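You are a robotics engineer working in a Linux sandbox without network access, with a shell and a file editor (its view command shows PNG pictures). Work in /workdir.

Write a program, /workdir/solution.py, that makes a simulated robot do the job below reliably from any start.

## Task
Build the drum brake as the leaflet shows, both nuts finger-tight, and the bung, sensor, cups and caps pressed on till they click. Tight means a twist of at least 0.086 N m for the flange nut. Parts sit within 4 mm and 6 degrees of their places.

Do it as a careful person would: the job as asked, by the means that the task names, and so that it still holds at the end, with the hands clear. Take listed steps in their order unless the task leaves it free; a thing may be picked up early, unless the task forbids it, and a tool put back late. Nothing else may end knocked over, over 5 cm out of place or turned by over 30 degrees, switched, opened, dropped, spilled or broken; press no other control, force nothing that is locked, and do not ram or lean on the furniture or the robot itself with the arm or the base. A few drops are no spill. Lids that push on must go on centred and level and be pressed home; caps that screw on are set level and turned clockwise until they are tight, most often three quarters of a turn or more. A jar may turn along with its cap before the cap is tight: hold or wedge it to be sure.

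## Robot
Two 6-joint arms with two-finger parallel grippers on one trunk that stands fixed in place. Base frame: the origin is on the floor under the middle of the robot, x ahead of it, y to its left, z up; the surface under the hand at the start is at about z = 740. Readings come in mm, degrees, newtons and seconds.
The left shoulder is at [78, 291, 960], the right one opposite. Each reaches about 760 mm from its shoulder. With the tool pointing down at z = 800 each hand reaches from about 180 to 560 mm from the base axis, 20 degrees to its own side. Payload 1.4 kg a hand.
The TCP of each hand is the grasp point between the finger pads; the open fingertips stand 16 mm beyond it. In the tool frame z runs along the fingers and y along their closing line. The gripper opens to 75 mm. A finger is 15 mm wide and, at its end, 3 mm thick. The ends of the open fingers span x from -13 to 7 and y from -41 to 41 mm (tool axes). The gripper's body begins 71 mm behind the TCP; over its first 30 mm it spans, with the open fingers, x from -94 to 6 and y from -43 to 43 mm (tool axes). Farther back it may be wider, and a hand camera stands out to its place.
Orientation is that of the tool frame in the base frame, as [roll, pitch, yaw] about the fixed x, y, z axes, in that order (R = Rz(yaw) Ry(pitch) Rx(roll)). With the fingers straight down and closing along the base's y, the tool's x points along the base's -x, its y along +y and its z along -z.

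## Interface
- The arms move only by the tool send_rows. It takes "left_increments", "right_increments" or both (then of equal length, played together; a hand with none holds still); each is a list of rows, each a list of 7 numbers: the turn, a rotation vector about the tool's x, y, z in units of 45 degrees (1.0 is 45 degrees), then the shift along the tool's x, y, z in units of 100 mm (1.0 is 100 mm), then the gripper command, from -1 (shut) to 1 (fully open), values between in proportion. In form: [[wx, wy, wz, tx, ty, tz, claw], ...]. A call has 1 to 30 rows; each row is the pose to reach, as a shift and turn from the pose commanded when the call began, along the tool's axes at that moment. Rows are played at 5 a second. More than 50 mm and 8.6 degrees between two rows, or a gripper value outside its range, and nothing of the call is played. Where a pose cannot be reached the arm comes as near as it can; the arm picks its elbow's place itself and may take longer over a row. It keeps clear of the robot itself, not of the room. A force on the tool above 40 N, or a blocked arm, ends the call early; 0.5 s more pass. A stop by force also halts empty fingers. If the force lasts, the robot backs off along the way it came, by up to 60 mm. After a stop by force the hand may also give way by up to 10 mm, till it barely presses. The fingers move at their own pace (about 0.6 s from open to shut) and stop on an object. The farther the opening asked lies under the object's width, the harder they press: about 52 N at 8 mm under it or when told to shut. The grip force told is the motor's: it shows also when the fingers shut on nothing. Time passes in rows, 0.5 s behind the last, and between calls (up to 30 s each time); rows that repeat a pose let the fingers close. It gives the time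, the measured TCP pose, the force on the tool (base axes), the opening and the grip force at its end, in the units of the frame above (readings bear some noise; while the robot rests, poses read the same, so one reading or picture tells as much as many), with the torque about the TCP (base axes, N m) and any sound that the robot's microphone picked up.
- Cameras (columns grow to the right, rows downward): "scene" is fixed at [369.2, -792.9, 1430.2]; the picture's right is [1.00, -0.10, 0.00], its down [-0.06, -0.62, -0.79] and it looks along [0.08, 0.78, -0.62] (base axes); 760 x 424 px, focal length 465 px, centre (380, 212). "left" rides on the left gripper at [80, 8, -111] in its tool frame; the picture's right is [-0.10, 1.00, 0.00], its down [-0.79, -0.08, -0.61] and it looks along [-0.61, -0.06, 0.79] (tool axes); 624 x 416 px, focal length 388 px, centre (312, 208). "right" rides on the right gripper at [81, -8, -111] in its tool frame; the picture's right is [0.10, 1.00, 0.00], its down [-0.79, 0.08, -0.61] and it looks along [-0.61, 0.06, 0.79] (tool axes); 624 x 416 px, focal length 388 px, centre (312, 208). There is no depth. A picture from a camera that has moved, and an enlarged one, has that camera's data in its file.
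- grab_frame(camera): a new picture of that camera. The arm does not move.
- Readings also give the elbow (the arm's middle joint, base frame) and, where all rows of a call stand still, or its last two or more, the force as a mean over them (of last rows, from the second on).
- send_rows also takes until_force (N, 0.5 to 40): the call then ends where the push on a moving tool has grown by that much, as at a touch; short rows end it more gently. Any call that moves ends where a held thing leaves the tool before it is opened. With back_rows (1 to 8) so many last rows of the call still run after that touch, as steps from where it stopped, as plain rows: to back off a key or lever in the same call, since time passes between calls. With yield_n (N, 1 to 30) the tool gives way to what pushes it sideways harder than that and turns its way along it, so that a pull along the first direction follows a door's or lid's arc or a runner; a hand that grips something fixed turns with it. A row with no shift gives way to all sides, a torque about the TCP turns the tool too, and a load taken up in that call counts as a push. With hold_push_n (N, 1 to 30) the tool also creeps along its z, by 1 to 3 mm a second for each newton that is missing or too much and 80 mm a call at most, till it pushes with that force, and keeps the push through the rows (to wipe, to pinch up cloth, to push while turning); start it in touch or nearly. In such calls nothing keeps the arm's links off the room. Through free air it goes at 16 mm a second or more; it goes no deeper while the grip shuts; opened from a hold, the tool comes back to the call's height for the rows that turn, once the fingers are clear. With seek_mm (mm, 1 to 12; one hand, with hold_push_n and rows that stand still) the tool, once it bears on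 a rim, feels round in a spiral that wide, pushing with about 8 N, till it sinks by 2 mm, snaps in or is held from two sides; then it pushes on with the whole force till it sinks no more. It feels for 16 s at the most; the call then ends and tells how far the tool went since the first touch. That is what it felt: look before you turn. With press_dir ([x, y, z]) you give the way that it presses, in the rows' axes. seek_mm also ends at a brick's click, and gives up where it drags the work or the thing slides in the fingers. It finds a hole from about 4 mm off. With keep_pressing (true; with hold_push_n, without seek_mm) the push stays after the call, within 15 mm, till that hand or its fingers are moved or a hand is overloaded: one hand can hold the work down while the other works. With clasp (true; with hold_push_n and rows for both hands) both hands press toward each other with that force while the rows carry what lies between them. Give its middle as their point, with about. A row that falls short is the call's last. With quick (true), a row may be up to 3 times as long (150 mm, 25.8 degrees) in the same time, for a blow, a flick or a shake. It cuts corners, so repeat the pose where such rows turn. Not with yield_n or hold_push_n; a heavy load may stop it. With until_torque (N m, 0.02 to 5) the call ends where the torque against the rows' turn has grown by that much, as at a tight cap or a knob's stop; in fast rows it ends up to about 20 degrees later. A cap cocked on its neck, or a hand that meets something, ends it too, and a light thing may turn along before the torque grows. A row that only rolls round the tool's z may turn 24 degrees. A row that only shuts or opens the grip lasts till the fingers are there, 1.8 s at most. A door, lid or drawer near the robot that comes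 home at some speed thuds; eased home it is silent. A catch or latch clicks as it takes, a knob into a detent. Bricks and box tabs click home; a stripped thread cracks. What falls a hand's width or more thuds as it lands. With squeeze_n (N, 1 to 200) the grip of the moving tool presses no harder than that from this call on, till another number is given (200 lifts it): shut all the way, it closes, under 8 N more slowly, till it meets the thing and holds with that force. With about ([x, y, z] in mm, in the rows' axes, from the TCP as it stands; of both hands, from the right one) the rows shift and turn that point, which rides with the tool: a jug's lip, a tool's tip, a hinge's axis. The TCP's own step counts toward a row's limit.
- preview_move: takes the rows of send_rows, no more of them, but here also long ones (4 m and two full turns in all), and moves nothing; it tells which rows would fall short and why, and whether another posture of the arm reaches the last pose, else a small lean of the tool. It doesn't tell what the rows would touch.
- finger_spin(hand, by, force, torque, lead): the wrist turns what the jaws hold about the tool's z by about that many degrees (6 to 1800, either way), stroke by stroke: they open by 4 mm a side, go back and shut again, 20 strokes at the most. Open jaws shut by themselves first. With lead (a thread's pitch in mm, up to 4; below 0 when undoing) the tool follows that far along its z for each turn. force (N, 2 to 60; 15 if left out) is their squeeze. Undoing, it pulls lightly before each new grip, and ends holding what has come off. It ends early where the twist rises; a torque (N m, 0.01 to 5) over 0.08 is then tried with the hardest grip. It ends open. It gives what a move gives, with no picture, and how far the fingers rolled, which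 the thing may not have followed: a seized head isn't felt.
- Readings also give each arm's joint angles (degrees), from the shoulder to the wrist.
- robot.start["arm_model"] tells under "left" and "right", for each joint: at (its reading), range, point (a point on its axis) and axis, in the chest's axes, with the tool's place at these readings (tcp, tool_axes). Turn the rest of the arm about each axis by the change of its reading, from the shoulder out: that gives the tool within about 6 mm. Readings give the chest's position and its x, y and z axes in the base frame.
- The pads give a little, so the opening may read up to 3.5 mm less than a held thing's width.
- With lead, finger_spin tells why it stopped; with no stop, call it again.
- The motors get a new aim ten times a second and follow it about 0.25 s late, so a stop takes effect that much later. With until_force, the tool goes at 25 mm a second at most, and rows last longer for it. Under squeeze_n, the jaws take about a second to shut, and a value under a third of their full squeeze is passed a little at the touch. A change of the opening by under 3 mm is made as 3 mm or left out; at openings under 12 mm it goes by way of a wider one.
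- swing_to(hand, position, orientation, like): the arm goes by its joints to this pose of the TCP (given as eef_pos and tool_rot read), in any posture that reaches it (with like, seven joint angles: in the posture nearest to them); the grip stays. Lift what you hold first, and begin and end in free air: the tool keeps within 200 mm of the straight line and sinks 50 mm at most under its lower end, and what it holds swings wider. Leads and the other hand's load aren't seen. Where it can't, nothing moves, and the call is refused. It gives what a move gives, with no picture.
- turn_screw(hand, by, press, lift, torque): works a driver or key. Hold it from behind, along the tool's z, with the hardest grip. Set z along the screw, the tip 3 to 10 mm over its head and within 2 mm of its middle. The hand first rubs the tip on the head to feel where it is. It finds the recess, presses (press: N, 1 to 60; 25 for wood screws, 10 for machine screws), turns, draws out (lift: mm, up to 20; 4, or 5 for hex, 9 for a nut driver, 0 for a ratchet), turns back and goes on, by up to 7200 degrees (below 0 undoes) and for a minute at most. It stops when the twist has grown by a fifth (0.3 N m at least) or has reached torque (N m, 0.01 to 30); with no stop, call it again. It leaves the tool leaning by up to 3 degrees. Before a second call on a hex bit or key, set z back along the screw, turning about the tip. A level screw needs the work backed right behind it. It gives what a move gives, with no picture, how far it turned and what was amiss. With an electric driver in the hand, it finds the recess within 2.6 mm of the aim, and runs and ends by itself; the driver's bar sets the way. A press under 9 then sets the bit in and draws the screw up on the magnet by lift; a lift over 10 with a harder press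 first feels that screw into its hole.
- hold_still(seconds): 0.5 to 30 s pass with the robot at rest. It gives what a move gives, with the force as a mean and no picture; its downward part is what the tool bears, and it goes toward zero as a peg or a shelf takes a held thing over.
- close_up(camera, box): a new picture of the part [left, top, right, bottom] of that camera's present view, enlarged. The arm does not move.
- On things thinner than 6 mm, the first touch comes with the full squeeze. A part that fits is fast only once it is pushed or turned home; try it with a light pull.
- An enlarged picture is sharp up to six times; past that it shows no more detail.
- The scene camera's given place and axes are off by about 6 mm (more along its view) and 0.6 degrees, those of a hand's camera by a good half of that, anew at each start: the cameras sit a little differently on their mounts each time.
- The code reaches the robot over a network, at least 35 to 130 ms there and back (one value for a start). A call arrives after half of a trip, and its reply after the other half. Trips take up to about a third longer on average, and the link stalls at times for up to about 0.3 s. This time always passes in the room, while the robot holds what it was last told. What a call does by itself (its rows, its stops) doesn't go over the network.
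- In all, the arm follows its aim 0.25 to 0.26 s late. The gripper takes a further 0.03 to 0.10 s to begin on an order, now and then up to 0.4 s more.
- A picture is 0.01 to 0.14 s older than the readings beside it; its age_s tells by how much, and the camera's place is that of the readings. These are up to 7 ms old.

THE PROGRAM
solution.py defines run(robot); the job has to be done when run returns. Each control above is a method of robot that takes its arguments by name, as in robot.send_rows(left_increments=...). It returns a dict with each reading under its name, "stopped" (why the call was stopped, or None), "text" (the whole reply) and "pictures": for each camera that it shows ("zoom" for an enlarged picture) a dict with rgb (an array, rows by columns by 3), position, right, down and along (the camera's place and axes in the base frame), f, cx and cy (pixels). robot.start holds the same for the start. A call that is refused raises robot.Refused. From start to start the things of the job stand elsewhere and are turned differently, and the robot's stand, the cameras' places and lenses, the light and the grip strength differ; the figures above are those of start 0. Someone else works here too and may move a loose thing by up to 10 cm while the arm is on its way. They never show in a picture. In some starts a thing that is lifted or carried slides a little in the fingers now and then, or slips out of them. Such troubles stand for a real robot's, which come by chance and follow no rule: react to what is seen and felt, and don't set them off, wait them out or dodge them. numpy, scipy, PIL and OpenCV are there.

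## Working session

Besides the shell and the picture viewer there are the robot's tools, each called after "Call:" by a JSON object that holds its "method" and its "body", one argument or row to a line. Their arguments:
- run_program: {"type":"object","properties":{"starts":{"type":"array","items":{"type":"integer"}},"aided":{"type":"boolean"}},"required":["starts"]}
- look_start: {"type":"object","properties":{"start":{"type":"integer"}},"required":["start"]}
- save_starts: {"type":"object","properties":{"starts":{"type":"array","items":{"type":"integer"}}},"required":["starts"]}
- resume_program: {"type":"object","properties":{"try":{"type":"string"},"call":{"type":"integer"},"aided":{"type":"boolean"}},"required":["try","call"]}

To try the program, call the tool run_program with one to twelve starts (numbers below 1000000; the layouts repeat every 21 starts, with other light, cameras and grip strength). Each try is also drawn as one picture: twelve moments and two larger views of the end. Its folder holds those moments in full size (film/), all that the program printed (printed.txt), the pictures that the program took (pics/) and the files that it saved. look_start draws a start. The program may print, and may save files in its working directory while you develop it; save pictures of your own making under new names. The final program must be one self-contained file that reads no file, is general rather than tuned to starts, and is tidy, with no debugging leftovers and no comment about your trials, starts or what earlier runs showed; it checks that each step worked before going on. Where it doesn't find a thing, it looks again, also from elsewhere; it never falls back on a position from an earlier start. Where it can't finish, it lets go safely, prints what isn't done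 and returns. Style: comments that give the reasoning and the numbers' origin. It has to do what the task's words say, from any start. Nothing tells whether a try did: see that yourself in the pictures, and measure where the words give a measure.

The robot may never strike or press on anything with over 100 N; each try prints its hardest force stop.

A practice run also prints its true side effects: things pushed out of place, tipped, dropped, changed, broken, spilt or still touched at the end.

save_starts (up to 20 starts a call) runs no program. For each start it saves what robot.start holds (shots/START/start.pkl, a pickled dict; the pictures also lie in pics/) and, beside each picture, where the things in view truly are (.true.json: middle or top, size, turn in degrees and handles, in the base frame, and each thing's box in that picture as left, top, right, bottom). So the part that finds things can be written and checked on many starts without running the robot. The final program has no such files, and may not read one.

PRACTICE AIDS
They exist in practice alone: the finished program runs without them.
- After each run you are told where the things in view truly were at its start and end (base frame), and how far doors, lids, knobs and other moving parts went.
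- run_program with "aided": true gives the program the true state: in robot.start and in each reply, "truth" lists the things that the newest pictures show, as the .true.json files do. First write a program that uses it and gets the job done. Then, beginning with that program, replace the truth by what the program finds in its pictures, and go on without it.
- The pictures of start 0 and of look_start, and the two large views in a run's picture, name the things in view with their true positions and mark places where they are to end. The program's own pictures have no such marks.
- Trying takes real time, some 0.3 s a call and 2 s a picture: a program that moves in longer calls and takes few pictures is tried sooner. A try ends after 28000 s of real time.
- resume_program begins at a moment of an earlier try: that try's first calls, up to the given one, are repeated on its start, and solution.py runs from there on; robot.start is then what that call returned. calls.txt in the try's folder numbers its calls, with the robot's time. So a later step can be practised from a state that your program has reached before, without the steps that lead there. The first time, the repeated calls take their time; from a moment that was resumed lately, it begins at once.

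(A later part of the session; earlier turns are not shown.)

```bash
cd /workdir/dev; cat src/70_job.py
```

```text
# ---------------------------------------------------------------- the job

ATTEMPTS = 14        # at one step; a part that has fallen on its head needs five of them
PITCH = 1.25         # of the M8 studs
LAST_ROLL = -108.0   # where a stroke on a nut ends, just short of the wrist's limit
TIGHT = 0.22         # N m: the task's 0.086, the wrist's friction of up to 0.07, and some to spare


def spin_pose(arm, nut, tilt, roll):
    """The tool's pose on a nut at this place, with the fingertips well above its flange."""
    x, y, _ = nut[:3, 3] - AXES[arm.side]
    return (shift(*nut[:3, 3] + 9 * UP) @ turn(z=np.degrees(np.arctan2(y, x))) @ turn(y=-tilt) @ turn(z=roll)
            @ turn(y=180) @ shift(z=-14))


def strokes_for(arms, stud):
    """The arm, its tilt and its strokes' span for a nut on this stud.

    Strokes by a multiple of 60 degrees meet the flats again. The wrist stands 44 mm beside the tool's axis, so that long
    ones take more reach; within 20 mm of its full stretch, the elbow swings too wildly. The pads put up with a lean of
    a few degrees."""
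    for tilt, span, arm in product(range(16), (180, 120, 60), arms):
        if (tilt <= 2 or span == 60) and all(arm.strain(spin_pose(arm, stud, tilt, LAST_ROLL + roll), -20) < np.inf
                                             for roll in range(0, span + 1, 15)):
            return arm, tilt, span
    raise Mishap("its stud is out of reach")


class Job:
    """Moves the parts and builds the brake."""

    def __init__(self, robot):
        self.scene = Scene(robot)
        self.finder = Finder(self.scene)
        self.plan = None   # the latest one

    # ------------------------------------------------------------ taking and leaving

    def go(self, arm, goal):
        self.scene.use(arm)
        if not arm.travel(goal):
            self.scene.failures.append(goal)
            raise Mishap("the hand didn't get there")

    def pick(self, thing, plan):
        """Takes a part and lifts it, unless it lies so far from where it was believed that the plan no longer holds.
        A part that is only to be towed stays on the table."""
        scene, arm, grasp, self.plan = self.scene, plan.arm, plan.grasp, plan

        def goal(lift, out=1):
            return shift(*plan.way_in * out + lift * UP) @ thing.pose @ plan.first @ grasp.tool

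        def give_up(reason):
            if thing.holder:
                thing.pose, thing.holder, arm.load = thing.place @ inv(plan.first), None, None
            scene.failures.append(goal(0, 0))
            arm.open_to(plan.openings[0])
            for lift in (3, above):
                arm.glide(goal(lift), 10)
            self.finder.lose(thing, True)
            raise Mishap(reason)

        def check(quality):
            if quality < SEEN:
                self.finder.mirages.append((thing.kind, thing.middle))
                self.finder.lose(thing, False)
                raise Mishap("it isn't where it was seen")

        arm.set_width(plan.openings[0])
        above = thing.corners[:, 2].max() + 6 - apply(goal(0), FINGER_SIDE)[:, 2].min()
        self.go(arm, goal(above + 12) @ shift(z=-22))   # back along the tool, so that a tilted camera has it in view
        check(scene.look(arm, [thing], thing.corners, NUDGED))
        if norm(thing.corners - apply(plan.start, thing.kind.shape.corners)).max() > 12:
            return False
        arm.glide(goal(above))
        check(scene.look(arm, [thing], thing.corners, NUDGED) + 0.1)   # the fingers now hide some of it
        arm.settle(goal(above), 3, 4)
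        for out in (1, 0) if plan.way_in.any() else (0,):
            if arm.glide(arm.steady(goal(0.5, out), 1), 5, until_force=TOUCH) and arm.short_of(goal(0, out)) > 3.5:
                give_up("something is in the fingers' way")
        arm.settle(goal(0, 0), 2, 0.9)
        arm.open_to(0)
        if not -4.5 < arm.width - grasp.grip.width < 2:
            give_up("the fingers didn't get hold of it")
        # The fingers have pushed it into line; along them it is where it was seen.
        point, start, plan.start = grasp.grip.point, arm.tool, thing.pose
        held = apply(inv(start) @ thing.pose @ plan.first, point) * (1, 0, 1)
        thing.restart(shift(*held - apply(inv(grasp.tool), point)) @ inv(grasp.tool), 1, 0.3, 1, 0.7, 1, 0.7)
        thing.holder, arm.load, arm.gripped = arm, thing, arm.width
        for lift, step in [(2, 10)] * int(plan.way_out.any()) + [(40, 20)] * (not plan.towed):
            raised = shift(*plan.way_out + lift * UP) @ start
            if arm.glide(raised, step, until_force=PULL) and arm.short_of(raised) > 12:
                give_up("it is stuck")
        scene.look(arm, [thing], thing.corners, SLID)
        return True

    def release(self, thing, plan, fall):
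        arm, place = plan.arm, thing.place
        self.scene.belief.tie(thing.rows, thing.slope(), spread(0.5, 0.5, 0.7, 1, 1, 0.5))
        thing.pose, thing.holder, arm.load = shift(z=-fall) @ place @ inv(plan.last), None, None
        thing.belief.tie(thing.rows, thing.belief.widen(thing.rows, carry(plan.last)), np.zeros((6, 6)))
        arm.open_to(plan.openings[1])
        arm.glide(shift(z=45) @ arm.tool, 15)

    def set_down(self, thing, plan):
        """Stands a held part on the table. The touch tells the height better than the arm does."""
        scene, arm = self.scene, plan.arm

        def goal(lift):
            return shift(z=lift) @ plan.goal @ plan.last @ inv(thing.pose)

        if not plan.towed:
            self.go(arm, goal(20))
            scene.look(arm, [scene.plate, thing], None, SLID)
            arm.glide(goal(6), 8)
            arm.glide(arm.steady(goal(-10), 1), 4, until_force=6)
        self.release(thing, plan, 0)
        thing.restart(levelled(thing.pose, plan.goal), 3, 3, 0.3, 0.2, 0.2, 3)
        scene.look(arm, [thing], thing.corners)

    # ------------------------------------------------------------ fitting

    def carriers(self, kind, seat):
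        """The seated parts whose pins it goes onto, each with its pin's place in the plate's frame."""
        return [(thing, np.array([x, y, seat[2] + kind.travel])) for carrier, x, y in kind.pegs
                for thing in self.scene.things if thing.kind is carrier and norm(np.subtract((x, y), seat[:2])) < kind.size]

    def seat_of(self, kind, seat):
        """Where a part belongs: as in the leaflet, but following the pins that it goes onto."""
        plate, pose = self.scene.plate.pose, shift(*seat)
        pins = [(pin, apply(inv(plate) @ thing.pose, pin - thing.seat)) for thing, pin in self.carriers(kind, seat)]
        if pins:
            drawn, found = (np.array(points) * (1, 1, 0) for points in zip(*pins))
            lines = [complex(*(points[-1] - points[0])[:2]) for points in (drawn, found)]
            yaw = np.angle(lines[1] * lines[0].conjugate(), deg=True)
            pose = shift(*found.mean(0)) @ turn(z=yaw) @ shift(*-drawn.mean(0)) @ pose
        return plate @ pose

    def sits(self, thing, seat, more=0.0):
        """Whether all of a part is within the task's 4 mm of its seat, down on it or but so much higher, and level. For
        a small one, its axis tells."""
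        kind, off = thing.kind, inv(self.seat_of(thing.kind, seat)) @ thing.pose
        points = kind.shape.corners if kind.size > 20 else np.outer((0, 2), kind.middle)
        misses = [apply(off @ turned, points) - points for turned in kind.turns(360)]
        return (off[2, 3] < kind.highest + more and (kind.size < 20 or lean(off) < 4) and any(
            norm(miss[:, :2]).max() < 4 and np.abs(miss[:, 2]).max() < max(kind.highest, 3.2) + more for miss in misses))

    def push_home(self, thing):
        """Presses on a part's top with the shut fingers. Tells whether it clicked."""
        scene, arm = self.scene, self.scene.arm
        rot = shift(*-arm.tool[:3, 3]) @ arm.tool
        tip = min(apply(rot, FINGER_SIDE), key=lambda point: point[2])

        def goal(lift):
            return shift(*apply(thing.pose, (0, 0, 2 * thing.kind.middle[2])) - tip + lift * UP) @ rot

        arm.open_to(18 if thing.kind is CUP else 0)   # a cup's rim is pressed on both sides of the pin
        arm.glide(goal(8))
        scene.look(arm, [scene.plate, thing], thing.corners)
        arm.glide(goal(-2), 3)
        clicked = arm.press()
        arm.glide(goal(30), 15)
        return clicked

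    def screw_home(self, thing, seat):
        """Spins a nut that stands on its stud down, stroke by stroke, till it is tight on its seat."""
        scene, trim = self.scene, np.zeros(3)
        arm, tilt, span = strokes_for(scene.arms, self.seat_of(NUT, seat))

        def height():
            return (thing.pose - self.seat_of(NUT, seat))[2, 3]

        def goal(roll, lift=0.0):
            return spin_pose(arm, shift(z=max(height(), 0) + lift) @ self.seat_of(NUT, seat), tilt, roll)

        def rolled():
            return stance_of(arm.side, arm.tool @ inv(arm.bend))[5]

        def roll_to(last, step, **options):
            rolls = np.linspace(rolled(), last, int(np.ceil(abs(last - rolled()) / step)) + 1)[1:]
            return arm.send([shift(*trim) @ pose_of(arm.side, arm.stance_for(goal(roll))) for roll in rolls],
                            quick=step > ROW_TURN, **options)

        def resists():
            """A stop may come from the joints' friction, so the twist is read at rest. It grows by 0.02 N m a degree."""
            for _ in range(4):
                if rolled() > LAST_ROLL - 2:
                    arm.send([arm.command @ turn(z=4)] * 3)
                if arm.twist > TIGHT:
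                    return True
            return False

        first, pace = LAST_ROLL + span, min(span / 6, 15)
        arm.set_width(23)
        self.go(arm, goal(first, 20))
        scene.look(arm, [scene.plate, thing], thing.corners)
        arm.glide(goal(first), 5, until_force=TOUCH)
        trim += (arm.command - arm.reading)[:3, 3]
        for stroke in range(1, 10 * 360 // span):   # it takes six turns
            trim += np.clip(0.5 * (goal(first) - arm.tool)[:3, 3], -1.5, 1.5)
            arm.open_to(0)
            if arm.width < 10.5:
                raise Mishap("the fingers have ridden up on it")
            near = height() < 1 + PITCH * span / 360
            tight = near and stroke > 1 and arm.twist > TIGHT / 2 and resists()
            for _ in range(12):
                if tight or rolled() < LAST_ROLL + 10 or not roll_to(LAST_ROLL, 7 if near else pace, until_torque=0.13):
                    break
                tight = resists()
            arm.open_to(23)
            turned = first - rolled()
            thing.pose = shift(z=-min(PITCH * turned / 360, max(height(), 0))) @ thing.pose @ turn(z=-turned)
            thing.doubt(0.05, 0.05, 0.2, 0.05, 0.05, 10)
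            if not tight:
                roll_to(first, pace)
            if near or tight or stroke * span % 360 == 0:
                scene.look(arm, [scene.plate, thing], thing.corners)
            if tight:
                break
        arm.glide(shift(z=30) @ arm.tool, 10)
        thing.fast = tight and height() < 2.5
        if not thing.fast and height() < 4:   # too far down the thread to be taken off
            raise Mishap("it isn't tight yet")

    def put(self, thing, plan, seat):
        """Lowers a held part onto its seat by eye, presses it home if it is to click, and lets it go."""
        scene, arm, kind = self.scene, plan.arm, thing.kind
        carriers = list(dict.fromkeys(thing for thing, _ in self.carriers(kind, seat)))
        trim = np.zeros(3)

        def height():
            return (thing.place - self.seat_of(kind, seat))[2, 3]

        def miss():
            return (thing.place - self.seat_of(kind, seat))[:3, 3] * (1, 1, 0)

        def goal(lift):
            """Down among the pins, the hand isn't swung about for a small part's lean."""
            tool = shift(z=lift) @ self.seat_of(kind, seat) @ plan.last @ inv(thing.pose)
            within = 90 if kind.size < 20 and height() < kind.travel - 2 else np.degrees(0.4 / kind.size)
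            return arm.steady(tool, within, thing.pose[:3, 3])

        def look():
            points = np.r_[thing.corners, apply(self.seat_of(kind, seat) @ plan.last, kind.shape.corners)]
            return scene.look(arm, [scene.plate, *carriers, thing], points, SLID)

        def has_room():
            width, last = plan.grasp.grip.width, goal(kind.drop)
            return (arm.strain(last, 4, 5) < np.inf
                    and clearance(last, Site(scene, thing, plan.goal, True).points, width, width + 2) > -1)

        def sinks():
            """Works it down its pins, pushing with no more than about 13 N. Tells whether it got there."""
            arm.glide(goal(kind.drop + 2), 6, until_force=12)
            for _ in range(3):
                arm.wriggle(goal(max(kind.drop, height() - 7) - 2), 0.8, 6, 0.5, thing.middle)
                look()
                down = kind.clicks or height() < kind.drop + 3
                if down and (norm(miss()) < 1.5 or kind.screws) or norm(miss()) > 5:
                    break
                arm.ease()
            return down and norm(miss()) < 3.5

        for carrier in carriers:   # they have some play
            carrier.doubt(0.3, 0.3, 0.05, 0.05, 0.05, 0.3)
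        self.go(arm, goal(kind.travel + 16))
        arm.sounds = ""
        scene.look(arm, [scene.plate, *carriers, thing], None, SLID)
        for attempt in range(7):
            arm.glide(goal(kind.travel + 4), 8)
            if look() < 0.3 or not has_room():
                raise Mishap("it has slid too far in the fingers")
            arm.wriggle(shift(*trim) @ goal(kind.travel - 5), 1 + 0.2 * attempt, 9)
            look()
            if height() > kind.travel - 2 and not (kind.clicks and norm(miss()) < 0.9):
                trim -= np.clip(0.4 * miss(), -1.5, 1.5)   # on its way down, the arm strays the same way each time
            elif norm(miss()) < 5 and (kind.clicks and height() < 6 or sinks()):
                break
            if height() < kind.travel - 2:
                arm.glide(shift(z=kind.travel + 6 - height()) @ arm.tool, 8, until_force=PULL)
            arm.glide(goal(kind.travel + 14), 8)
        else:
            scene.failures.append(goal(kind.drop))
            raise Mishap("it doesn't go onto its seat")
        thing.fast = kind.clicks and arm.press(28)
        arm.ease()
        look()
        self.release(thing, plan, 0 if kind.fastens and not thing.fast else height())
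        seen = look() > 0.55
        if seen and kind.clicks and not thing.fast and self.sits(thing, seat, kind.travel - 3):
            thing.fast = self.push_home(thing)
        if not (thing.fast or seen and self.sits(thing, seat) or self.finder.confirm(thing, SLID)):
            self.finder.lose(thing, True)
            raise Mishap("it didn't stay on its seat")

    # ------------------------------------------------------------ step by step

    def loose(self, kind):
        return [thing for thing in self.scene.things if thing.kind is kind and not thing.seat]

    def empty_hand(self):
        """Puts down what is still held after a mishap, or takes note that it has fallen."""
        for thing in [thing for thing in self.scene.things if thing.holder]:
            if thing.holder.load:
                self.set_down(thing, plan_retreat(self.scene, thing, self.plan))
            else:
                self.finder.lose(thing, True)

    def advance(self, kind, seat):
        """Makes the next move that brings a part of this kind nearer to this seat."""
        scene, goal = self.scene, shift(z=kind.drop) @ self.seat_of(kind, seat)
        plans = [(plan_step(scene, thing, goal), thing) for thing in self.loose(kind)]
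        # What has fallen on the plate may be in the way, so it goes first.
        plan, thing = min([one for one in plans if one[0]], default=(None, None),
                          key=lambda one: (not scene.on_plate(one[1].middle), one[0].cost))
        if not plan:
            plan, thing = plan_way_out(scene, plans[0][1])
        if not plan:   # it may have been seen wrongly
            self.finder.mirages.append((kind, thing.middle))
            self.finder.lose(thing, True)
            raise Mishap("there is no way to take it")
        if self.pick(thing, plan):
            if plan.goal is goal:
                self.put(thing, plan, seat)
            else:
                self.set_down(thing, plan)

    def fit(self, kind, seat):
        """Brings a part of this kind to this seat, whatever happens on the way. Tells whether it worked."""
        for _ in range(ATTEMPTS):
            try:
                self.empty_hand()
                if not self.loose(kind) and kind not in self.finder.clues:
                    self.finder.look_for(kind)
                for lost in list(self.finder.clues):
                    self.finder.look_for(lost)
                for thing in self.loose(kind):
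                    if kind.screws and self.sits(thing, seat):
                        self.screw_home(thing, seat)
                    if thing.fast if kind.fastens else self.sits(thing, seat):
                        thing.seat = seat
                        return True
                if not self.loose(kind):
                    break
                self.advance(kind, seat)
            except Mishap as mishap:
                print(f"{kind.name}: {mishap}")
        return False

    def open_steps(self):
        done = [(thing.kind, thing.seat) for thing in self.scene.things]
        return [(kind, seat) for kind in STEPS for seat in kind.seats if (kind, seat) not in done]

    def build(self):
        """Takes the steps in their order, as far as they work."""
        self.finder.find_plate()
        self.finder.survey()
        for kind, seat in self.open_steps():
            if not self.fit(kind, seat):
                raise Mishap(f"the {kind.name} couldn't be fitted")

    def withdraw(self):
        """Leaves the hands empty and clear of the work."""
        arm = self.scene.arm
        with suppress(Mishap):
            self.empty_hand()
        with suppress(Mishap):
            if arm.load:
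                arm.load = None
                arm.open_to(arm.width + 10)
            self.scene.park(arm)


def run(robot):
    job = Job(robot)
    try:
        job.build()
    except Mishap as mishap:
        print(f"Stopped: {mishap}.")
    finally:
        job.withdraw()
    left = [kind.name for kind, _ in job.open_steps()]
    print(f"Not fitted: {', '.join(left)}." if left else "The brake is built.")
```

```bash
cd /workdir/dev; cat src/40_arm.py
```

```text
# ---------------------------------------------------------------- what is believed, and how surely

class Belief:
    """One Kalman filter for the errors of both arms and of all things, which keep their estimates themselves."""

    def __init__(self):
        self.cov, self.members = np.zeros((0, 0)), []

    def join(self, member, cov):
        """Takes a member in and tells its rows."""
        self.members.append(member)
        self.cov = block_diag(self.cov, cov)
        return slice(len(self.cov) - len(cov), len(self.cov))

    def widen(self, rows, slope):
        """A slope by some rows as one by all of them."""
        full = np.zeros((len(slope), len(self.cov)))
        full[:, rows] = slope
        return full

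    def learn(self, slope, step, before, after):
        """Passes on that a quantity with this slope has moved by a step, and its covariance from before to after."""
        gain = np.linalg.solve(before, slope @ self.cov).T
        for member in self.members:
            member.correct(gain[member.rows] @ step)
        self.cov -= gain @ (before - after) @ gain.T
        self.cov = (self.cov + self.cov.T) / 2

    def tie(self, rows, slope, noise):
        """From now on these rows' error is what the slope makes of the present errors, plus noise."""
        self.cov[rows] = slope @ self.cov
        self.cov[:, rows] = self.cov @ slope.T
        self.cov[rows, rows] += noise


# ---------------------------------------------------------------- the arms
# The links' sizes come from robot.start["arm_model"] and from readings at many poses. Each arm turns about an upright
# axis; shoulder, elbow and wrist pitch work in that plane; then the wrist leans sideways and rolls.

AXES = dict(left=np.array([60.0, 300.0, 960.0]), right=np.array([60.0, -300.0, 960.0]))
UPPER_ARM, FOREARM, WRIST_LINK, SHOULDER_OUT = 264.0, 252.3, 74.0, 20.0
WRIST_TO_TOOL = turn(y=180) @ shift(44.3, 0, 166.3)
STRAIGHT = UPPER_ARM + FOREARM
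STRETCH = 511.0          # from shoulder to wrist; a straighter elbow no longer follows well
# The wrist's pitch reads wrong by degrees, yet a hand that hangs straight down is about where it reads. So for each
# degree the wrist leads its reading by what that degree would cost such a hand.
LEAD = np.radians([WRIST_LINK + 166.3, 0, -44.3])
ROW_SHIFT, ROW_TURN = 42.0, 7.5   # a little under what one row may do
# The first joint's link trails its motor by this much, as pictures of the plate showed, and the others' by less.
BACKLASH = np.array([0.14, 0.04, 0.0, 0.0, 0.0, 0.0])
TOUCH = 9.0              # N; friction and the heaviest part's weight show as up to 7
PULL = 20.0              # N; what doesn't come along with this much is stuck


class Mishap(Exception):
    """Something went wrong with a part, which has to be found and taken anew."""


def stance_of(side, pose):
    """A tool pose as the arm's azimuth, its wrist's distance out from and up from the shoulder, tilt, lean and roll."""
    wrist = pose @ inv(WRIST_TO_TOOL)
    x, y, z = wrist[:3, 3] - AXES[side]
    azimuth = np.degrees(np.arctan2(y, x))
    rot = turn(z=-azimuth) @ wrist
    tilt = -np.arctan2(rot[0, 2], rot[2, 2])
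    return np.array([azimuth, np.hypot(x, y) - SHOULDER_OUT - WRIST_LINK * np.sin(tilt), z + WRIST_LINK * np.cos(tilt),
                     *np.degrees([tilt, np.arcsin(-rot[1, 2]), np.arctan2(rot[1, 0], rot[1, 1])])])


def pose_of(side, stance):
    azimuth, out, up, tilt, sideways, roll = stance
    return (shift(*AXES[side]) @ turn(z=azimuth) @ shift(SHOULDER_OUT + out, 0, up) @ turn(y=-tilt)
            @ shift(z=-WRIST_LINK) @ turn(x=sideways) @ turn(z=roll) @ WRIST_TO_TOOL)


def joints_of(stance):
    azimuth, out, up, tilt, sideways, roll = stance
    bend = np.arccos(np.clip((out ** 2 + up ** 2 - UPPER_ARM ** 2 - FOREARM ** 2) / (2 * UPPER_ARM * FOREARM), -1, 0.9995))
    shoulder = np.arctan2(out, up) - np.arctan2(FOREARM * np.sin(bend), UPPER_ARM + FOREARM * np.cos(bend))
    shoulder, bend = np.degrees([shoulder, bend])
    return np.array([azimuth, shoulder, bend, 180 - tilt - shoulder - bend, sideways, roll])


def stance_at(joints):
    azimuth, shoulder, bend, pitch, sideways, roll = joints
    angles, links = np.radians([shoulder, shoulder + bend]), np.array([UPPER_ARM, FOREARM])
    return np.array([azimuth, links @ np.sin(angles), links @ np.cos(angles), 180 - shoulder - bend - pitch, sideways, roll])


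def lengthened(stance, more):
    return np.r_[stance[0], stance[1:3] * (1 + more / norm(stance[1:3])), stance[3:]]


def lead_along(stance, offset):
    """The part of the wrist's lead that lies along the arm. A stretched elbow doesn't give all of it: pictures of the
    plate show the hand falling short by its square over four times the length that the arm has to spare."""
    return abs(offset[3] * (LEAD[::2] * (np.cos(np.radians(stance[0])), 1)) @ unit(stance[1:3]))


def between(first, last, step=ROW_SHIFT):
    """Poses along the straight way from one pose to another."""
    way, spin = last[:3, 3] - first[:3, 3], to_twist(inv(first) @ last)[3:]
    count = int(max(norm(way) / step, norm(spin) / ROW_TURN)) + 1
    return [shift(*way * share) @ first @ turn(*spin * share) for share in np.arange(1, count + 1) / count]


class Arm:
    """One arm. Its true joints are the readings plus slowly changing offsets plus the play of the moment."""

    def __init__(self, robot, side, belief):
        self.robot, self.side, self.belief = robot, side, belief
        self.offset, self.play, self.bend = np.zeros(6), np.zeros(6), np.eye(4)
        # The task tells of 2 to 6 degrees at the hand; pictures of the plate put nearly all of it in the wrist.
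        self.rows = belief.join(self, block_diag(spread(0.6, 0.5, 0.6, 3.5, 2, 3), spread(0.1, *[0.05] * 5),
                                                 spread(2, 1.5, 5, 0.3, 0.6, 0.3)))
        self.read(robot.start)
        self.command, self.claw, self.sounds = self.reading, 1.0, ""
        self.load, self.gripped = None, 0.0   # the thing in the fingers, and their opening when they took it
        data = robot.start["pictures"][side]
        camera = shift(*data["position"])
        camera[:3, :3] = Rotation.from_matrix(np.c_[data["right"], data["down"], data["along"]]).as_matrix()
        self.mount = inv(self.reading) @ camera
        self.calibrate(Picture(data, None))

    def correct(self, change):
        self.offset, self.play = self.offset + change[:6], self.play + change[6:12]
        self.bend = self.bend @ from_twist(change[12:])

    def read(self, reply):
        self.reading = shift(*reply[self.side + "_eef_pos"])
        self.reading[:3, :3] = Rotation.from_euler("xyz", reply[self.side + "_tool_rot"], degrees=True).as_matrix()
        self.joints = joints_of(stance_of(self.side, self.reading))
        self.width, self.force = reply[self.side + "_width"], np.array(reply[self.side + "_force"])
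        self.twist = -self.reading[:3, 2] @ reply[self.side + "_ft_torque"]   # against a clockwise roll

    def follow(self, reply):
        """Takes a reply's readings in. Whatever has moved is less sure than before."""
        before, was, force = self.joints, self.reading, self.force
        self.read(reply)
        self.sounds += str(reply.get("heard") or "")
        moved, far = self.joints - before, norm(self.reading[:3, 3] - was[:3, 3])
        far += 3 * norm(to_twist(inv(was) @ self.reading)[3:])
        kept = np.exp(-far / np.array([6, 6, 6, 30, 30, 6]))
        self.play = np.clip(self.play * np.where(BACKLASH > 0, 1, kept) - moved * (BACKLASH > 0),
                            -np.maximum(BACKLASH, np.abs(self.play)), np.maximum(BACKLASH, np.abs(self.play)))
        # A push bends the joints, by about 0.2 mm at the tool for each newton.
        bent = spread(0.01, 0.02, 0.03, 0.04, 0.02, 0) * max(norm(self.force - force) - 2, 0) ** 2
        noise = block_diag(spread(0.03, 0.05, 0.05, 0.1, 0.1, 0.1) * far / 200,
                           spread(0.05, 0.03, 0.04, 0.08, 0.08, 0.1) * (1 - kept ** 2) + bent, np.zeros((6, 6)))
        self.belief.tie(self.rows, self.belief.widen(self.rows, np.diag(np.r_[[1] * 6, kept, [1] * 6])), noise)

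    def excess(self, stance):
        """How much longer a stance is than this arm should stretch: with less to spare, the hand would hardly follow."""
        return norm(stance[1:3]) - min(STRETCH, STRAIGHT - 0.8 * lead_along(stance, self.offset))

    def in_reach(self, stance, more=0.0):
        longest = norm(stance[1:3]) - self.excess(stance) + more
        return np.r_[stance[0], min(stance[1], np.sqrt(max(longest ** 2 - stance[2] ** 2, 0))), stance[2:]]

    def tool_with(self, offset, play):
        stance = stance_at(self.joints + offset + play)
        loss = lead_along(stance, offset) ** 2 / (4 * max(STRAIGHT - norm(stance[1:3]), 3))
        return shift(*LEAD * offset[3]) @ pose_of(self.side, lengthened(stance, -loss)) @ self.bend

    @property
    def tool(self):
        """The tool's true pose, as far as it is known."""
        return self.tool_with(self.offset, self.play)

    @property
    def camera(self):
        return self.tool @ self.mount

    def short_of(self, goal):
        return norm((goal - self.tool)[:3, 3])

    def slope(self):
        """How the tool's true pose changes with the filter's errors."""
        back = inv(self.tool)
        by_joint = [to_twist(back @ self.tool_with(self.offset + step[:6], self.play + step[6:])) for step in 0.01 * np.eye(12)]
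        return self.belief.widen(self.rows, np.c_[np.transpose(by_joint) / 0.01, np.eye(6)])

    def stance_for(self, goal):
        """The stance that will be read when the tool truly is at the goal; longer than the arm if that is too far."""
        stance = stance_of(self.side, shift(*-LEAD * self.offset[3]) @ goal @ inv(self.bend))
        lead = lead_along(stance, self.offset)
        spare = max(STRAIGHT - norm(stance[1:3]), 1.1 * lead)
        stance = lengthened(stance, (spare - np.sqrt(spare ** 2 - lead ** 2)) / 2)
        joints = joints_of(stance)
        return stance + stance_at(joints - self.offset) - stance_at(joints)

    def strain(self, goal, short=0, over=0):
        """How awkward a true pose is for the arm: small in the middle of its ranges, infinite beyond them, unless it
        may fall so far short, or turn so far into the wrist's margins."""
        stance = self.stance_for(goal)
        _, _, bend, pitch, sideways, roll = joints_of(stance)
        excess = self.excess(stance)
        # The wrist pitches to 88 degrees from a line that is 14 degrees off the forearm's, and rolls to 118.
        if excess > short or bend > 140 or max(abs(pitch - 14) - 82, abs(sideways) - 70, abs(roll) - 112) > over:
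            return np.inf
        return np.square([max(excess + 41, 0) / 25, max(excess + 13, 0) / 6, roll / 90, sideways / 40]).sum()

    def act(self, aim, **arguments):
        """Has the robot play rows. Tells why it stopped, if it didn't get to its aim."""
        try:
            reply = self.robot.send_rows(**arguments)
        except self.robot.Refused as refusal:
            raise Mishap(f"a move was refused: {refusal}") from None
        self.follow(reply)
        stopped = reply["stopped"] or ("out of reach" if "out of reach" in reply["text"] else None)
        self.command = self.reading if stopped else aim
        if self.load and self.width < 0.5 * self.gripped:
            self.load = None
            raise Mishap("it has slipped out of the fingers")
        return stopped

    def send(self, commands, **options):
        """Plays commanded poses, with more rows between them where one wouldn't do."""
        if not options.get("quick"):
            commands = [pose for first, last in zip([self.command] + commands, commands) for pose in between(first, last)]
        # The motors swing past their aim for half a second after a brisk step, and the readings with them.
        before, last = (joints_of(stance_of(self.side, pose)) for pose in ([self.command] + commands)[-2:])
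        commands = commands + commands[-1:] * int(np.digitize(np.abs(last - before).max(), (0.01, 0.7, 1.5)))
        for first in range(0, len(commands), 30):
            some = commands[first:first + 30]
            steps = [to_twist(inv(self.command) @ pose) for pose in some]
            options[self.side + "_increments"] = [[*map(float, np.r_[step[3:] / 45, step[:3] / 100, self.claw])] for step in steps]
            stopped = self.act(some[-1], **options)
            if stopped:
                return stopped
        return None

    def set_width(self, width):
        """Sets the opening that goes with the next rows."""
        self.claw = float(np.clip(width / 37.5 - 1, -1, 1))

    def open_to(self, width):
        self.set_width(width)
        self.send([self.command])

    def aim_for(self, goal):
        """The command for a true pose, as a step from the present one, so that the present sag is made up for."""
        way = joints_of(self.stance_for(goal)) - self.joints - self.play
        slack = (BACKLASH * np.sign(way) + self.play) * np.minimum(np.abs(way) / 0.05, 1) * (BACKLASH > 0)
        wanted = pose_of(self.side, stance_at(self.joints + way + slack))
        aim = shift(*(wanted[:3, 3] - self.reading[:3, 3])) @ self.command
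        aim[:3, :3] = wanted[:3, :3] @ self.reading[:3, :3].T @ self.command[:3, :3]
        return pose_of(self.side, self.in_reach(stance_of(self.side, aim), 2))

    def steady(self, goal, within, point=(0, 0, 0)):
        """The same goal for a point of the tool, without turning if it is only by so little: the wrist sticks most."""
        if norm(to_twist(inv(self.tool) @ goal)[3:]) > within:
            return goal
        return shift(*apply(goal, point) - apply(self.tool, point)) @ self.tool

    def glide(self, goal, step=ROW_SHIFT, **options):
        """Goes straight to a true pose."""
        return self.send(between(self.command, self.aim_for(goal), step), **options)

    def settle(self, goal, across=1.0, up=1.0):
        """Nudges the tool to a true pose. The joints stick and slip, so that full steps would only swing round it."""
        for share in (0.8, 0.6, 0.6, 0.5, 0.5):
            miss, spin = (goal - self.tool)[:3, 3], to_twist(inv(self.tool) @ goal)[3:]
            if norm(miss[:2]) < across and abs(miss[2]) < up and norm(spin) < 1.5 or norm(self.force) > TOUCH:
                break
            self.glide(shift(*share * miss) @ self.tool @ turn(*share * spin * (norm(spin) > 1.5)))

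    def wriggle(self, goal, radius, rows, twist=0.0, about=None):
        """Goes to a true pose in dying circles, which free the joints of their friction and let a bevel find its way."""
        first, last = self.command, self.aim_for(goal)
        pivot = last[:3, 3] if about is None else last[:3, 3] + about - goal[:3, 3]
        commands = []
        for row in range(1, rows + 1):
            size, angle = min(2 * (1 - row / rows), 1), 2.2 * row
            drop = (first[2, 3] - last[2, 3]) * max(1 - 1.5 * row / rows, 0)
            commands.append(shift(*pivot + (size * radius * np.cos(angle), size * radius * np.sin(angle), drop))
                            @ turn(z=size * twist * np.sin(1.5 * row)) @ shift(*-pivot) @ last)
        return self.send(commands)

    def press(self, most=37.0):
        """Presses down till a click is heard, then eases off. The robot stops at 40 N; push fits take up to 30."""
        start = self.command
        while "snap" not in self.sounds and self.force[2] < most and start[2, 3] - self.command[2, 3] < 50:
            # The soft arm also pushes sideways, which would jam the part: give way to that.
            step = np.r_[0.2 * self.force[:2], -np.clip(0.5 * (most - self.force[2]), 2, 7)]
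            if self.send(between(self.command, shift(*step) @ self.command, 2.5)):
                break
        self.ease(start)
        return "snap" in self.sounds

    def ease(self, above=None):
        """Takes the push off the tool, on the way back to a command from before the push."""
        above = self.command if above is None else above
        for _ in range(5):
            if abs(self.force[2]) < 3.5:
                break
            aim = above.copy()
            aim[2, 3] = self.command[2, 3] + 0.75 * self.force[2]
            self.send(between(self.command, aim, 6))

    def travel(self, goal):
        """Goes to a true pose over the plate's pins, and higher if something is in the way. Tells whether it got there."""
        if norm(to_twist(inv(self.command) @ self.reading)[3:]) > 2:   # the robot has changed its aim by itself
            self.command = self.reading
        for clear in (FLOOR + 55, FLOOR + 85):
            if not self.send(self.way_over(goal, clear)) or self.short_of(goal) < 15:
                return True
        return False

    def way_over(self, goal, clear):
        """Commands that go up, over and down, with the hand and its load above the given height on the way over."""
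        body = np.r_[hand_shape(75).corners, apply(self.load.pose, self.load.kind.shape.corners) if self.load else np.zeros((0, 3))]

        def raised(stance):
            lift = max(clear - apply(pose_of(self.side, stance), body)[:, 2].min(), 0)
            return self.in_reach(stance + (0, 0, lift, 0, 0, 0))

        def drawn_in(stance):
            return stance - (0, max(norm(pose_of(self.side, stance)[:2, 3] - AXES[self.side][:2]) - 550, 0), 0, 0, 0, 0)

        first, last = stance_of(self.side, self.command), self.in_reach(self.stance_for(goal))
        corners = [raised(first), raised(last)]
        # The leaflet stands behind the plate: a wide swing keeps well inside of it.
        if abs(first[0] - last[0]) > 8:
            corners[1:1] = [drawn_in(stance) for stance in corners]
        way = [raised(a + (b - a) * share) for a, b in zip(corners, corners[1:])
               for share in np.linspace(0, 1, 2 + int(np.abs((b - a) / (3, 36, 36, 5, 6, 6)).max()))]
        # Repeated poses keep the arm, which follows a quarter of a second late, from cutting the two corners.
        return [pose_of(self.side, stance) for stance in way[:1] + way + way[-1:] + [last]]

    def picture(self, box=None):
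        reply = (self.robot.grab_frame(camera=self.side) if box is None
                 else self.robot.close_up(camera=self.side, box=[float(edge) for edge in box]))
        return Picture(next(iter(reply["pictures"].values())), self.white)

    def picture_of(self, points):
        """A picture that is enlarged round these points, but not beyond the detail that the shapes are true to."""
        pixels, size = self.lens.project(apply(inv(self.camera), points)), self.lens.size
        low, high = np.clip(pixels.min(0) - 20, 0, size), np.clip(pixels.max(0) + 20, 0, size)
        half = size / 2 * max(((high - low) / size).max(), 0.4)
        middle = np.clip((low + high) / 2, half, size - half)
        return self.picture([*middle - half, *middle + half] if half[0] < 0.4 * size[0] else None)

    def hand(self):
        """The hand as its camera sees it."""
        return hand_shape(round(self.width, 1)).at(inv(self.mount))

    def calibrate(self, picture):
        """Finds the camera's true place from the open fingers, and its colour cast from the table."""
        colours = picture.rgb[picture.covered(self.hand()) == 0]
        bright = colours.sum(1, dtype=int)
        self.white = picture.white = np.median(colours[bright > 0.8 * np.percentile(bright, 90)], 0)
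        self.lens = picture
        cov = carry(self.mount) @ spread(3, 3, 3, 0.35, 0.35, 0.35) @ carry(self.mount).T
        fit = fit_shape(picture, hand_shape(round(self.width, 1)), inv(self.mount), cov)
        if fit and fit.quality > 0.5:
            self.mount = inv(fit.pose)
```

```bash
cd /workdir/dev; cat src/50_scene.py src/55_find.py
```

```text
# ---------------------------------------------------------------- the things on the table

NEAR_EDGE = 270.0   # the table begins a little beyond this x
LEAFLET = 145.0     # the leaflet's foot is at least this far behind the plate's middle
FOUND = 0.4         # a poorer fit tells nothing; most true ones have a quality of 0.6 to 0.8
SEEN = 0.5          # the least quality that proves a thing to be there
# What may have happened, each as the quality under which it is tried, and the sigmas of a thing's shift and turn.
SLID = ((0.75, (2, 2, 2, 4, 4, 4)), (0.58, (5, 5, 5, 12, 12, 12)))   # in the fingers, or as it was let go
NUDGED = ((0.7, (8, 8, 0.3, 0.2, 0.2, 10)),)                         # over the table
WRIST_PLAY = spread(0.1, 0.2, 0.3, 1.3, 0.7, 0.3)   # by joint: a hand that hangs in balance tips through 2 degrees of play


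class Thing:
    """One thing. Its pose is in the base frame, or in the tool's frame while a hand holds it."""

    def __init__(self, belief, kind):
        self.belief, self.kind, self.pose = belief, kind, np.eye(4)
        self.holder = self.seat = None
        self.fast = False   # it has clicked, or is tight
        self.rows = belief.join(self, np.eye(6))

    def spread(self, *sigmas):
        """The covariance of its error, for sigmas along and about the axes that its pose is given in."""
        rot = block_diag(self.pose[:3, :3], self.pose[:3, :3])
        return rot.T @ spread(*sigmas) @ rot

    def restart(self, pose, *sigmas):
        """Forgets what was known."""
        self.pose = pose
        self.belief.tie(self.rows, np.zeros((6, len(self.belief.cov))), self.spread(*sigmas))

    def correct(self, change):
        self.pose = self.pose @ from_twist(change)

    @property
    def place(self):
        return self.holder.tool @ self.pose if self.holder else self.pose

    @property
    def middle(self):
        return apply(self.place, self.kind.middle)

    @property
    def corners(self):
        return apply(self.place, self.kind.shape.corners)

    def slope(self):
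        """How its place changes with the filter's errors."""
        own = self.belief.widen(self.rows, np.eye(6))
        return own + carry(inv(self.pose)) @ self.holder.slope() if self.holder else own

    def doubt(self, *sigmas):
        """Allows for its having moved."""
        self.belief.cov[self.rows, self.rows] += self.spread(*sigmas)


@dataclass
class Wish:
    """A way in which a part may lie."""
    kind: Kind
    rest: np.ndarray
    ground: str
    rough: bool = False   # it may lean on something, or lie a little higher


@dataclass
class Sighting:
    kind: Kind
    place: np.ndarray
    score: float
    view: int             # tells the pictures apart
    rough: bool = False

    @property
    def middle(self):
        return apply(self.place, self.kind.middle)


def wishes(kind, fallen):
    """The ways in which a kind of part is laid out, or may come to rest after a fall: anywhere, also on its own pin."""
    levels = dict(table=TABLE, tray=RAILS, dark=FLOOR, web=FLOOR + 18)
    laid = [Wish(kind, kind.rest(levels[ground], y=tip), ground) for ground in ["tray" if kind.in_tray else "table"]
            for tip in ((0, 90) if kind is SENSOR else (0,))]
    if not fallen:
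        return laid
    tips = [(0, angle) for angle in (0, *kind.rolls)]
    if kind.size > 20:
        tips += [(12, 0), (-12, 0), (0, 12), (0, -12)]
    return (laid + [Wish(kind, kind.rest(height, *tip), ground, True) for ground, height in levels.items() for tip in tips
                    if kind.in_tray or ground != "tray"]
            + [Wish(kind, shift(z=FLOOR + kind.seats[0][2] + lift), "web", True) for lift in (0, kind.travel / 2, kind.travel)])


class Scene:
    """Finds the things and keeps track of them."""

    def __init__(self, robot):
        self.belief, self.things, self.plate, self.views = Belief(), [], None, 0
        self.arms = [Arm(robot, side, self.belief) for side in AXES]
        self.arm = self.arms[1]   # the one at work
        self.failures = []        # poses of the tool that didn't work out

    def add(self, kind, pose, *sigmas):
        self.things.append(Thing(self.belief, kind))
        self.things[-1].restart(pose, *sigmas)
        return self.things[-1]

    def around(self, arm, middle, size, *but):
        """All that may hide, or lie behind, something at this place, in the camera's frame."""
        back, shape = inv(arm.camera), arm.hand()
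        aim = apply(back, middle)
        for thing in self.things:
            other = apply(back, thing.middle)
            reach = size / norm(aim) + thing.kind.size / norm(other)
            if thing not in but and norm(unit(other) - unit(aim)) < 1.2 * reach:
                shape += thing.kind.shape.plain().at(back @ thing.place)
        return shape

    def measure(self, arm, picture, thing, maybe=()):
        """Fits a thing to a picture and, if it is there, learns from that. Tells the fit's quality.

        Maybe it has moved: that is believed only if it makes for a better fit. Where the fixed plate seems to have
        moved, the arm's wrist has."""
        pose, size = inv(arm.camera) @ thing.place, norm(thing.kind.shape.corners - thing.kind.middle).mean()
        slope = thing.slope() - carry(inv(thing.place) @ arm.tool) @ arm.slope()
        # The model and the picture's blur put an outline off by a little, which tells most on the distance.
        ray = pose[:3, 3] @ pose[:3, :3]
        blurred = thing.kind.error + 0.2 * norm(ray) / picture.focal
        noise = spread(*[thing.kind.error + 0.02] * 3, *[0.1 + np.degrees(blurred / size)] * 3)
        noise[:3, :3] += np.outer(ray, ray) * (blurred / size) ** 2
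        before = slope @ self.belief.cov @ slope.T + noise
        others = self.around(arm, thing.middle, 1.3 * size, thing)
        fit = fit_shape(picture, thing.kind.shape, pose, before, others)
        rows, doubts = thing.rows, [(under, thing.spread(*sigmas)) for under, sigmas in maybe]
        if thing is self.plate:
            rows, doubts = slice(arm.rows.start + 6, arm.rows.start + 12), [(0.6, WRIST_PLAY)]
        for under, doubt in doubts:
            if fit and fit.quality < under:
                wider = before + slope[:, rows] @ doubt @ slope[:, rows].T
                moved = fit_shape(picture, thing.kind.shape, pose, wider, others)
                if moved and moved.quality > max(fit.quality + 0.07, SEEN) and moved.length > 0.7 * fit.length:
                    self.belief.cov[rows, rows] += doubt
                    fit, before = moved, wider
        if fit and fit.quality > FOUND:
            self.belief.learn(slope, to_twist(inv(pose) @ fit.pose), before, np.linalg.inv(np.linalg.inv(before) + fit.information))
        return fit.quality if fit else 0.0

    def look(self, arm, things, points=None, maybe=()):
        """Measures things in one picture, which is enlarged round the points, if there are any. Tells how well the last
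        thing fits, which is the one that may have moved."""
        picture = arm.picture() if points is None else arm.picture_of(points)
        for thing in things[:-1]:
            self.measure(arm, picture, thing)
        return self.measure(arm, picture, things[-1], maybe)

    def viewpoint(self, arm, point, distance, tilt=-15, sideways=0, roll=0, beyond=0.3):
        """A pose from which the camera sees a point just beyond the fingertips, as steeply as the arm can."""
        ahead = apply(arm.mount, distance * unit(np.array([0, -beyond, 1])))
        x, y, _ = point - AXES[arm.side]
        for tilt in range(tilt, 56, 5):
            goal = (shift(*point) @ turn(z=np.degrees(np.arctan2(y, x))) @ turn(y=-tilt) @ turn(x=sideways)
                    @ turn(z=roll) @ turn(y=180) @ shift(*-ahead))
            if arm.strain(goal) < 3:
                return goal
        return None

    def park(self, arm):
        """Draws an arm back to its own side, clear of the other one and of the table."""
        x, y, _ = AXES[arm.side]
        arm.travel(shift(x + 230, 1.25 * y, TABLE + 190) @ turn(z=0.06 * y) @ turn(y=180))

    def use(self, arm):
        """Only one arm works at a time."""
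        if arm is not self.arm:
            self.park(self.arm)
        self.arm = arm

    def on_plate(self, point):
        return norm((point - self.plate.pose[:3, 3])[:2]) < 113 and point[2] > FLOOR

    def find_plate(self, arm, picture):
        """Looks for the round plate, then for its turn. It stands level at a known height."""
        hidden = picture.covered(arm.hand())
        wanted = (hidden == 0) & (self.on_table(arm, picture)[..., 0] > NEAR_EDGE)
        for place in propose(picture, arm.camera, DISH, shift(z=FLOOR), "table", wanted, hidden, 1):
            fits = [fit_shape(picture, PLATE.shape, inv(arm.camera) @ shift(*place[:3, 3]) @ turn(z=yaw),
                              spread(4, 4, 8, 2.5, 2.5, 8), arm.hand()) for yaw in range(0, 360, 20)]
            fit = max(filter(None, fits), key=lambda fit: fit.quality, default=None)
            if fit and fit.quality > 0.45:
                place = arm.camera @ fit.pose
                self.plate = self.add(PLATE, shift(*place[:2, 3], FLOOR) @ turn(z=heading(place)), 20, 20, 0.3, 0.05, 0.05, 4)

    def on_table(self, arm, picture):
        """Where each pixel's ray meets the table; nowhere, if it is too flat."""
        rays = unit(picture.rays(np.dstack(np.meshgrid(*map(np.arange, picture.size))))) @ arm.camera[:3, :3].T
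        return np.where(rays[..., 2:] < -0.45, arm.camera[:3, 3] + rays * (TABLE - arm.camera[2, 3]) / rays[..., 2:], -np.inf)

    def search(self, arm, picture, kinds, fallen, near=None):
        """Sightings of these kinds in a picture, or only near a point."""
        camera, sightings = arm.camera, []
        hidden = cv2.dilate(picture.covered(arm.hand()), np.ones((5, 5), np.uint8))
        points, plate = self.on_table(arm, picture), picture.covered(PLATE.shape.at(inv(camera) @ self.plate.pose)) > 0
        table = (points[..., 0] > NEAR_EDGE) & ~plate
        # The leaflet stands behind the plate and shows all parts, but none in strong colours at its true size.
        behind = (points[..., 0] > self.plate.pose[0, 3] + LEAFLET) & (np.abs(points[..., 1] - self.plate.pose[1, 3]) < 330)
        if near is not None:
            pixels = np.dstack(np.meshgrid(*map(np.arange, picture.size)))
            close = norm(pixels - picture.project(apply(inv(camera), near))) < (kinds[0].size + 5) * picture.focal / norm(near - camera[:3, 3])
            plate, table = plate & close, table & close
        for wish in [wish for kind in kinds for wish in wishes(kind, fallen)]:
            kind, ground = wish.kind, wish.ground
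            wanted = plate if ground in ("dark", "web") else table & ~behind if kind.paint in ("metal", "grey", "brown") else table
            cov = spread(2, 2, 2, 8, 8, 8) if wish.rough else spread(1, 1, 1.5, 0.7, 0.7, 1.5)
            most = len(kind.seats) + (len(kind.spots) == 1) + (kind.paint == "metal")
            for place in [place for spot in kind.spots for place in
                          propose(picture, camera, kind, wish.rest, ground, wanted & (hidden == 0), hidden, most, spot)]:
                others = self.around(arm, apply(place, kind.middle), kind.size, *[one for one in self.things if one.kind.seats])
                fit = fit_shape(picture, kind.shape, inv(camera) @ place, cov, others, ground)
                if fit:
                    found = camera @ fit.pose
                    flat = levelled(found, kind.rest(TABLE) if wish.rough else wish.rest)
                    rough = wish.rough and norm(apply(found - flat, kind.shape.corners)).max() > 4
                    sightings.append(Sighting(kind, found if rough else flat, judge(picture, wish, fit.pose, others, hidden),
                                              self.views, rough))
        self.views += 1
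        return sightings


def judge(picture, wish, pose, others, hidden):
    """The score of a sighting. A scrap of an outline tells little, and bare metal has next to nothing but its outline."""
    edges = Edges(picture, wish.kind.shape, pose, others, 200, wish.ground)
    pixels = picture.project(apply(pose, wish.kind.shape.cloud[::3]))
    share = (picture.holds(pixels) & (sample(hidden, pixels[None])[0] == 0)).mean()
    if len(edges) < 12 or wish.kind.paint == "metal" and share * edges.alignment() < 0.4:
        return 0.0
    return edges.agreement(picture, pose[None], 1.0, 200)[0] * min(share / 0.6, 1) - 0.05 * wish.rough


def levelled(pose, rest):
    """The pose that is nearest to this one among those that rest like the other."""
    return shift(*pose[:2, 3]) @ turn(z=heading(pose @ inv(rest))) @ shift(*-rest[:2, 3]) @ rest


# ---------------------------------------------------------------- searching

SURE = 0.68   # no false sighting scores this high
LIKELY = 0.6  # a sighting that scores less gets a picture of its own
# Points on the table to look at, as x and the distance from the middle line. The pictures overlap by a part's size.
NEAR_VIEWS = ((380, 40), (320, 250), (335, 400), (430, 250), (515, 250), (600, 250))
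FAR_VIEWS = ((470, 430), (600, 430), (690, 250), (330, 100), (340, 500), (690, 430), (650, 0))
COUNTS = {kind: len(kind.seats) or 1 for kind in STEPS + [TRAY]}


def missing(found):
    """The kinds of which there are more than these things or sightings."""
    return [kind for kind, count in COUNTS.items() if sum(one.kind is kind for one in found) < count]


def choose(sightings, things=()):
    """The best sightings that get in the way neither of each other nor of known things, as far as their kinds are missing."""
    def worth(one):
        """A true thing shows at the same place from elsewhere, too."""
        again = [other.score for other in sightings
                 if other.kind is one.kind and other.view != one.view and norm(other.middle - one.middle) < 12]
        return one.score + 0.15 * max(again, default=0)

    def rivals(one, other):
        """Parts are laid out apart, but one that has fallen may lie on another."""
        alike, apart = one.kind.paint == other.kind.paint, norm(other.middle - one.middle)
        if TRAY in (one.kind, other.kind) or not alike and (one.rough or one.kind.in_tray != other.kind.in_tray):
            return False
        return apart < (50 if alike and min(one.kind.size, other.kind.size) > 60 else 12 if other.view == one.view else 20)

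    def in_turn(ranked):
        chosen = [Sighting(thing.kind, thing.pose, 1, -1) for thing in things if thing.kind in COUNTS]
        for one in ranked:
            if one.kind in missing(chosen) and not any(rivals(one, other) for other in chosen):
                chosen.append(one)
        return [one for one in chosen if one.view >= 0]

    ranked = sorted((one for one in sightings if one.score > 0.35), key=worth, reverse=True)
    best = in_turn(ranked)
    # Each shoe is nearly the other one turned round, so they are also tried the other way round.
    swapped = [in_turn([other for other in ranked if other.kind is not one.kind or not rivals(one, other)])
               for one in best if one.kind in (LEADING, TRAILING)]
    return max([best] + swapped, key=lambda chosen: sum(map(worth, chosen)))


class Finder:
    """Takes the hand cameras round to find things."""

    def __init__(self, scene):
        self.scene = scene
        self.mirages = []   # the kinds and places of things that weren't there on a closer look
        self.clues = {}     # by kind, where one went missing and whether it may have fallen

    def views(self, points):
        middle = self.scene.plate.pose[1, 3] / 2
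        return [(arm, np.array([x, middle + np.copysign(y, AXES[arm.side][1]), TABLE]))
                for arm in self.scene.arms[::-1] for x, y in points]

    def nearest(self, point):
        """The arm for a look at a point; rather the one that is at work."""
        return min(self.scene.arms, key=lambda arm: norm((point - AXES[arm.side])[:2]) - 60 * (arm is self.scene.arm))

    def face(self, arm, *view):
        """Brings an arm's camera to a viewpoint, if it can."""
        goal = self.scene.viewpoint(arm, *view)
        if goal is None:
            return False
        self.scene.use(arm)
        return arm.travel(goal)

    def find_plate(self):
        """Finds the plate, which stands ahead of the robot. Seen from three sides, it also tells each arm's errors."""
        scene, ahead = self.scene, [(520, 20), (460, 200), (460, -160), (620, 20), (420, 20)]
        for x, y in ahead:
            arm = scene.arms[y < 0]
            if not scene.plate and self.face(arm, np.array([x, y, FLOOR]), 330, 0, 0, 0, 0.17):
                picture = arm.picture()
                scene.find_plate(arm, picture)
        if not scene.plate:
            raise Mishap("the backing plate is nowhere to be seen")
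        scene.measure(scene.arm, picture, scene.plate)
        views = [(arm, distance, tilt, side * sideways, side * roll) for arm, side in zip(scene.arms, (1, -1))
                 for distance, tilt, sideways, roll in ((330, 0, 0, 0), (270, -10, 0, 50), (270, 15, 15, -40))]
        for arm, *view in views[1:]:
            if self.face(arm, scene.plate.pose[:3, 3], *view, 0.17):
                scene.look(arm, [scene.plate])

    def sight(self, arm, point, kinds, fallen=False):
        """Sightings of these kinds round a point. What is small and faint is looked for in enlarged pictures."""
        scene = self.scene
        if not kinds or not self.face(arm, point, 290):
            return []
        picture = arm.picture()
        scene.measure(arm, picture, scene.plate)
        found = scene.search(arm, picture, [kind for kind in kinds if kind not in (NUT, CUP)], fallen)
        faint = [kind for kind in kinds if kind in (NUT, GREEN, CUP)]
        for box in ([0, 0, 330, 220], [294, 0, 624, 220]) if faint else ():
            found += scene.search(arm, arm.picture(box), faint, fallen)
        for one in found:
            one.score -= 0.2 * sum(kind is one.kind and norm(middle - one.middle) < 15 for kind, middle in self.mirages)
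        if fallen:   # only a closer look tells which way up it lies
            found = [close for one in choose(found, scene.things) for close in
                     scene.search(arm, arm.picture_of(apply(one.place, one.kind.shape.corners)), [one.kind], True, one.middle)]
        return found

    def take(self, one):
        return self.scene.add(one.kind, one.place, *((4, 4, 4, 8, 8, 8) if one.rough else (4, 4, 0.3, 0.2, 0.2, 3)))

    def survey(self):
        """Looks the table over till all is surely found, and takes the likeliest sightings for true."""
        sightings, seen_again = [], []

        def unsure():
            return missing([one for one in choose(sightings) if one.score > SURE])

        for view in self.views(NEAR_VIEWS):
            sightings += self.sight(*view, unsure())
        for one in sorted(choose(sightings), key=lambda one: -one.middle[1]):
            if one.score < LIKELY and all(norm(one.middle - point) > 60 for point in seen_again):
                seen_again.append(one.middle)
                sightings += self.sight(self.nearest(one.middle), one.middle, unsure())
        for one in choose(sightings):
            self.take(one)

    def confirm(self, thing, maybe):
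        """Measures a thing from two sides, and gives it up unless it fits."""
        arm = self.nearest(thing.middle)
        qualities = [self.scene.look(arm, [self.scene.plate, thing], thing.corners, maybe)
                     for sideways in (-15, 15) if self.face(arm, thing.middle, 250, 10, sideways)]
        if qualities and np.mean(qualities) > SEEN:
            return True
        self.mirages.append((thing.kind, thing.middle))
        self.scene.things.remove(thing)
        return False

    def lose(self, thing, fallen):
        """Gives up where a thing was believed to be. If it lay in the tray, it may have gone with the tray."""
        self.clues[thing.kind] = thing.middle, fallen
        with_tray = thing.kind.in_tray and not fallen
        self.scene.things = [one for one in self.scene.things if one is not thing and not
                             (with_tray and not one.seat and (one.kind.in_tray or one.kind is TRAY))]

    def look_for(self, kind):
        """Searches round the point where a part went missing, then all over the table. Tells whether it found one."""
        scene = self.scene
        point, fell = self.clues.pop(kind, (np.array([400, 0, TABLE]), False))
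        arm, point = self.nearest(point), np.r_[point[:2], TABLE]
        near = [(arm, point + step * unit((point - AXES[arm.side]) * (1, 1, 0))) for step in (-20, -85, 45)]
        far = sorted(self.views(NEAR_VIEWS + FAR_VIEWS), key=lambda view: (view[0] is not arm, norm(view[1] - point)))
        for views, fallen in product((near, far), sorted({fell, True})):
            for view in views:
                found = choose(self.sight(*view, [kind] if fallen else missing(scene.things), fallen), scene.things)
                if kind in [one.kind for one in found if self.confirm(self.take(one), SLID if one.rough else NUDGED)]:
                    return True
        return False
```

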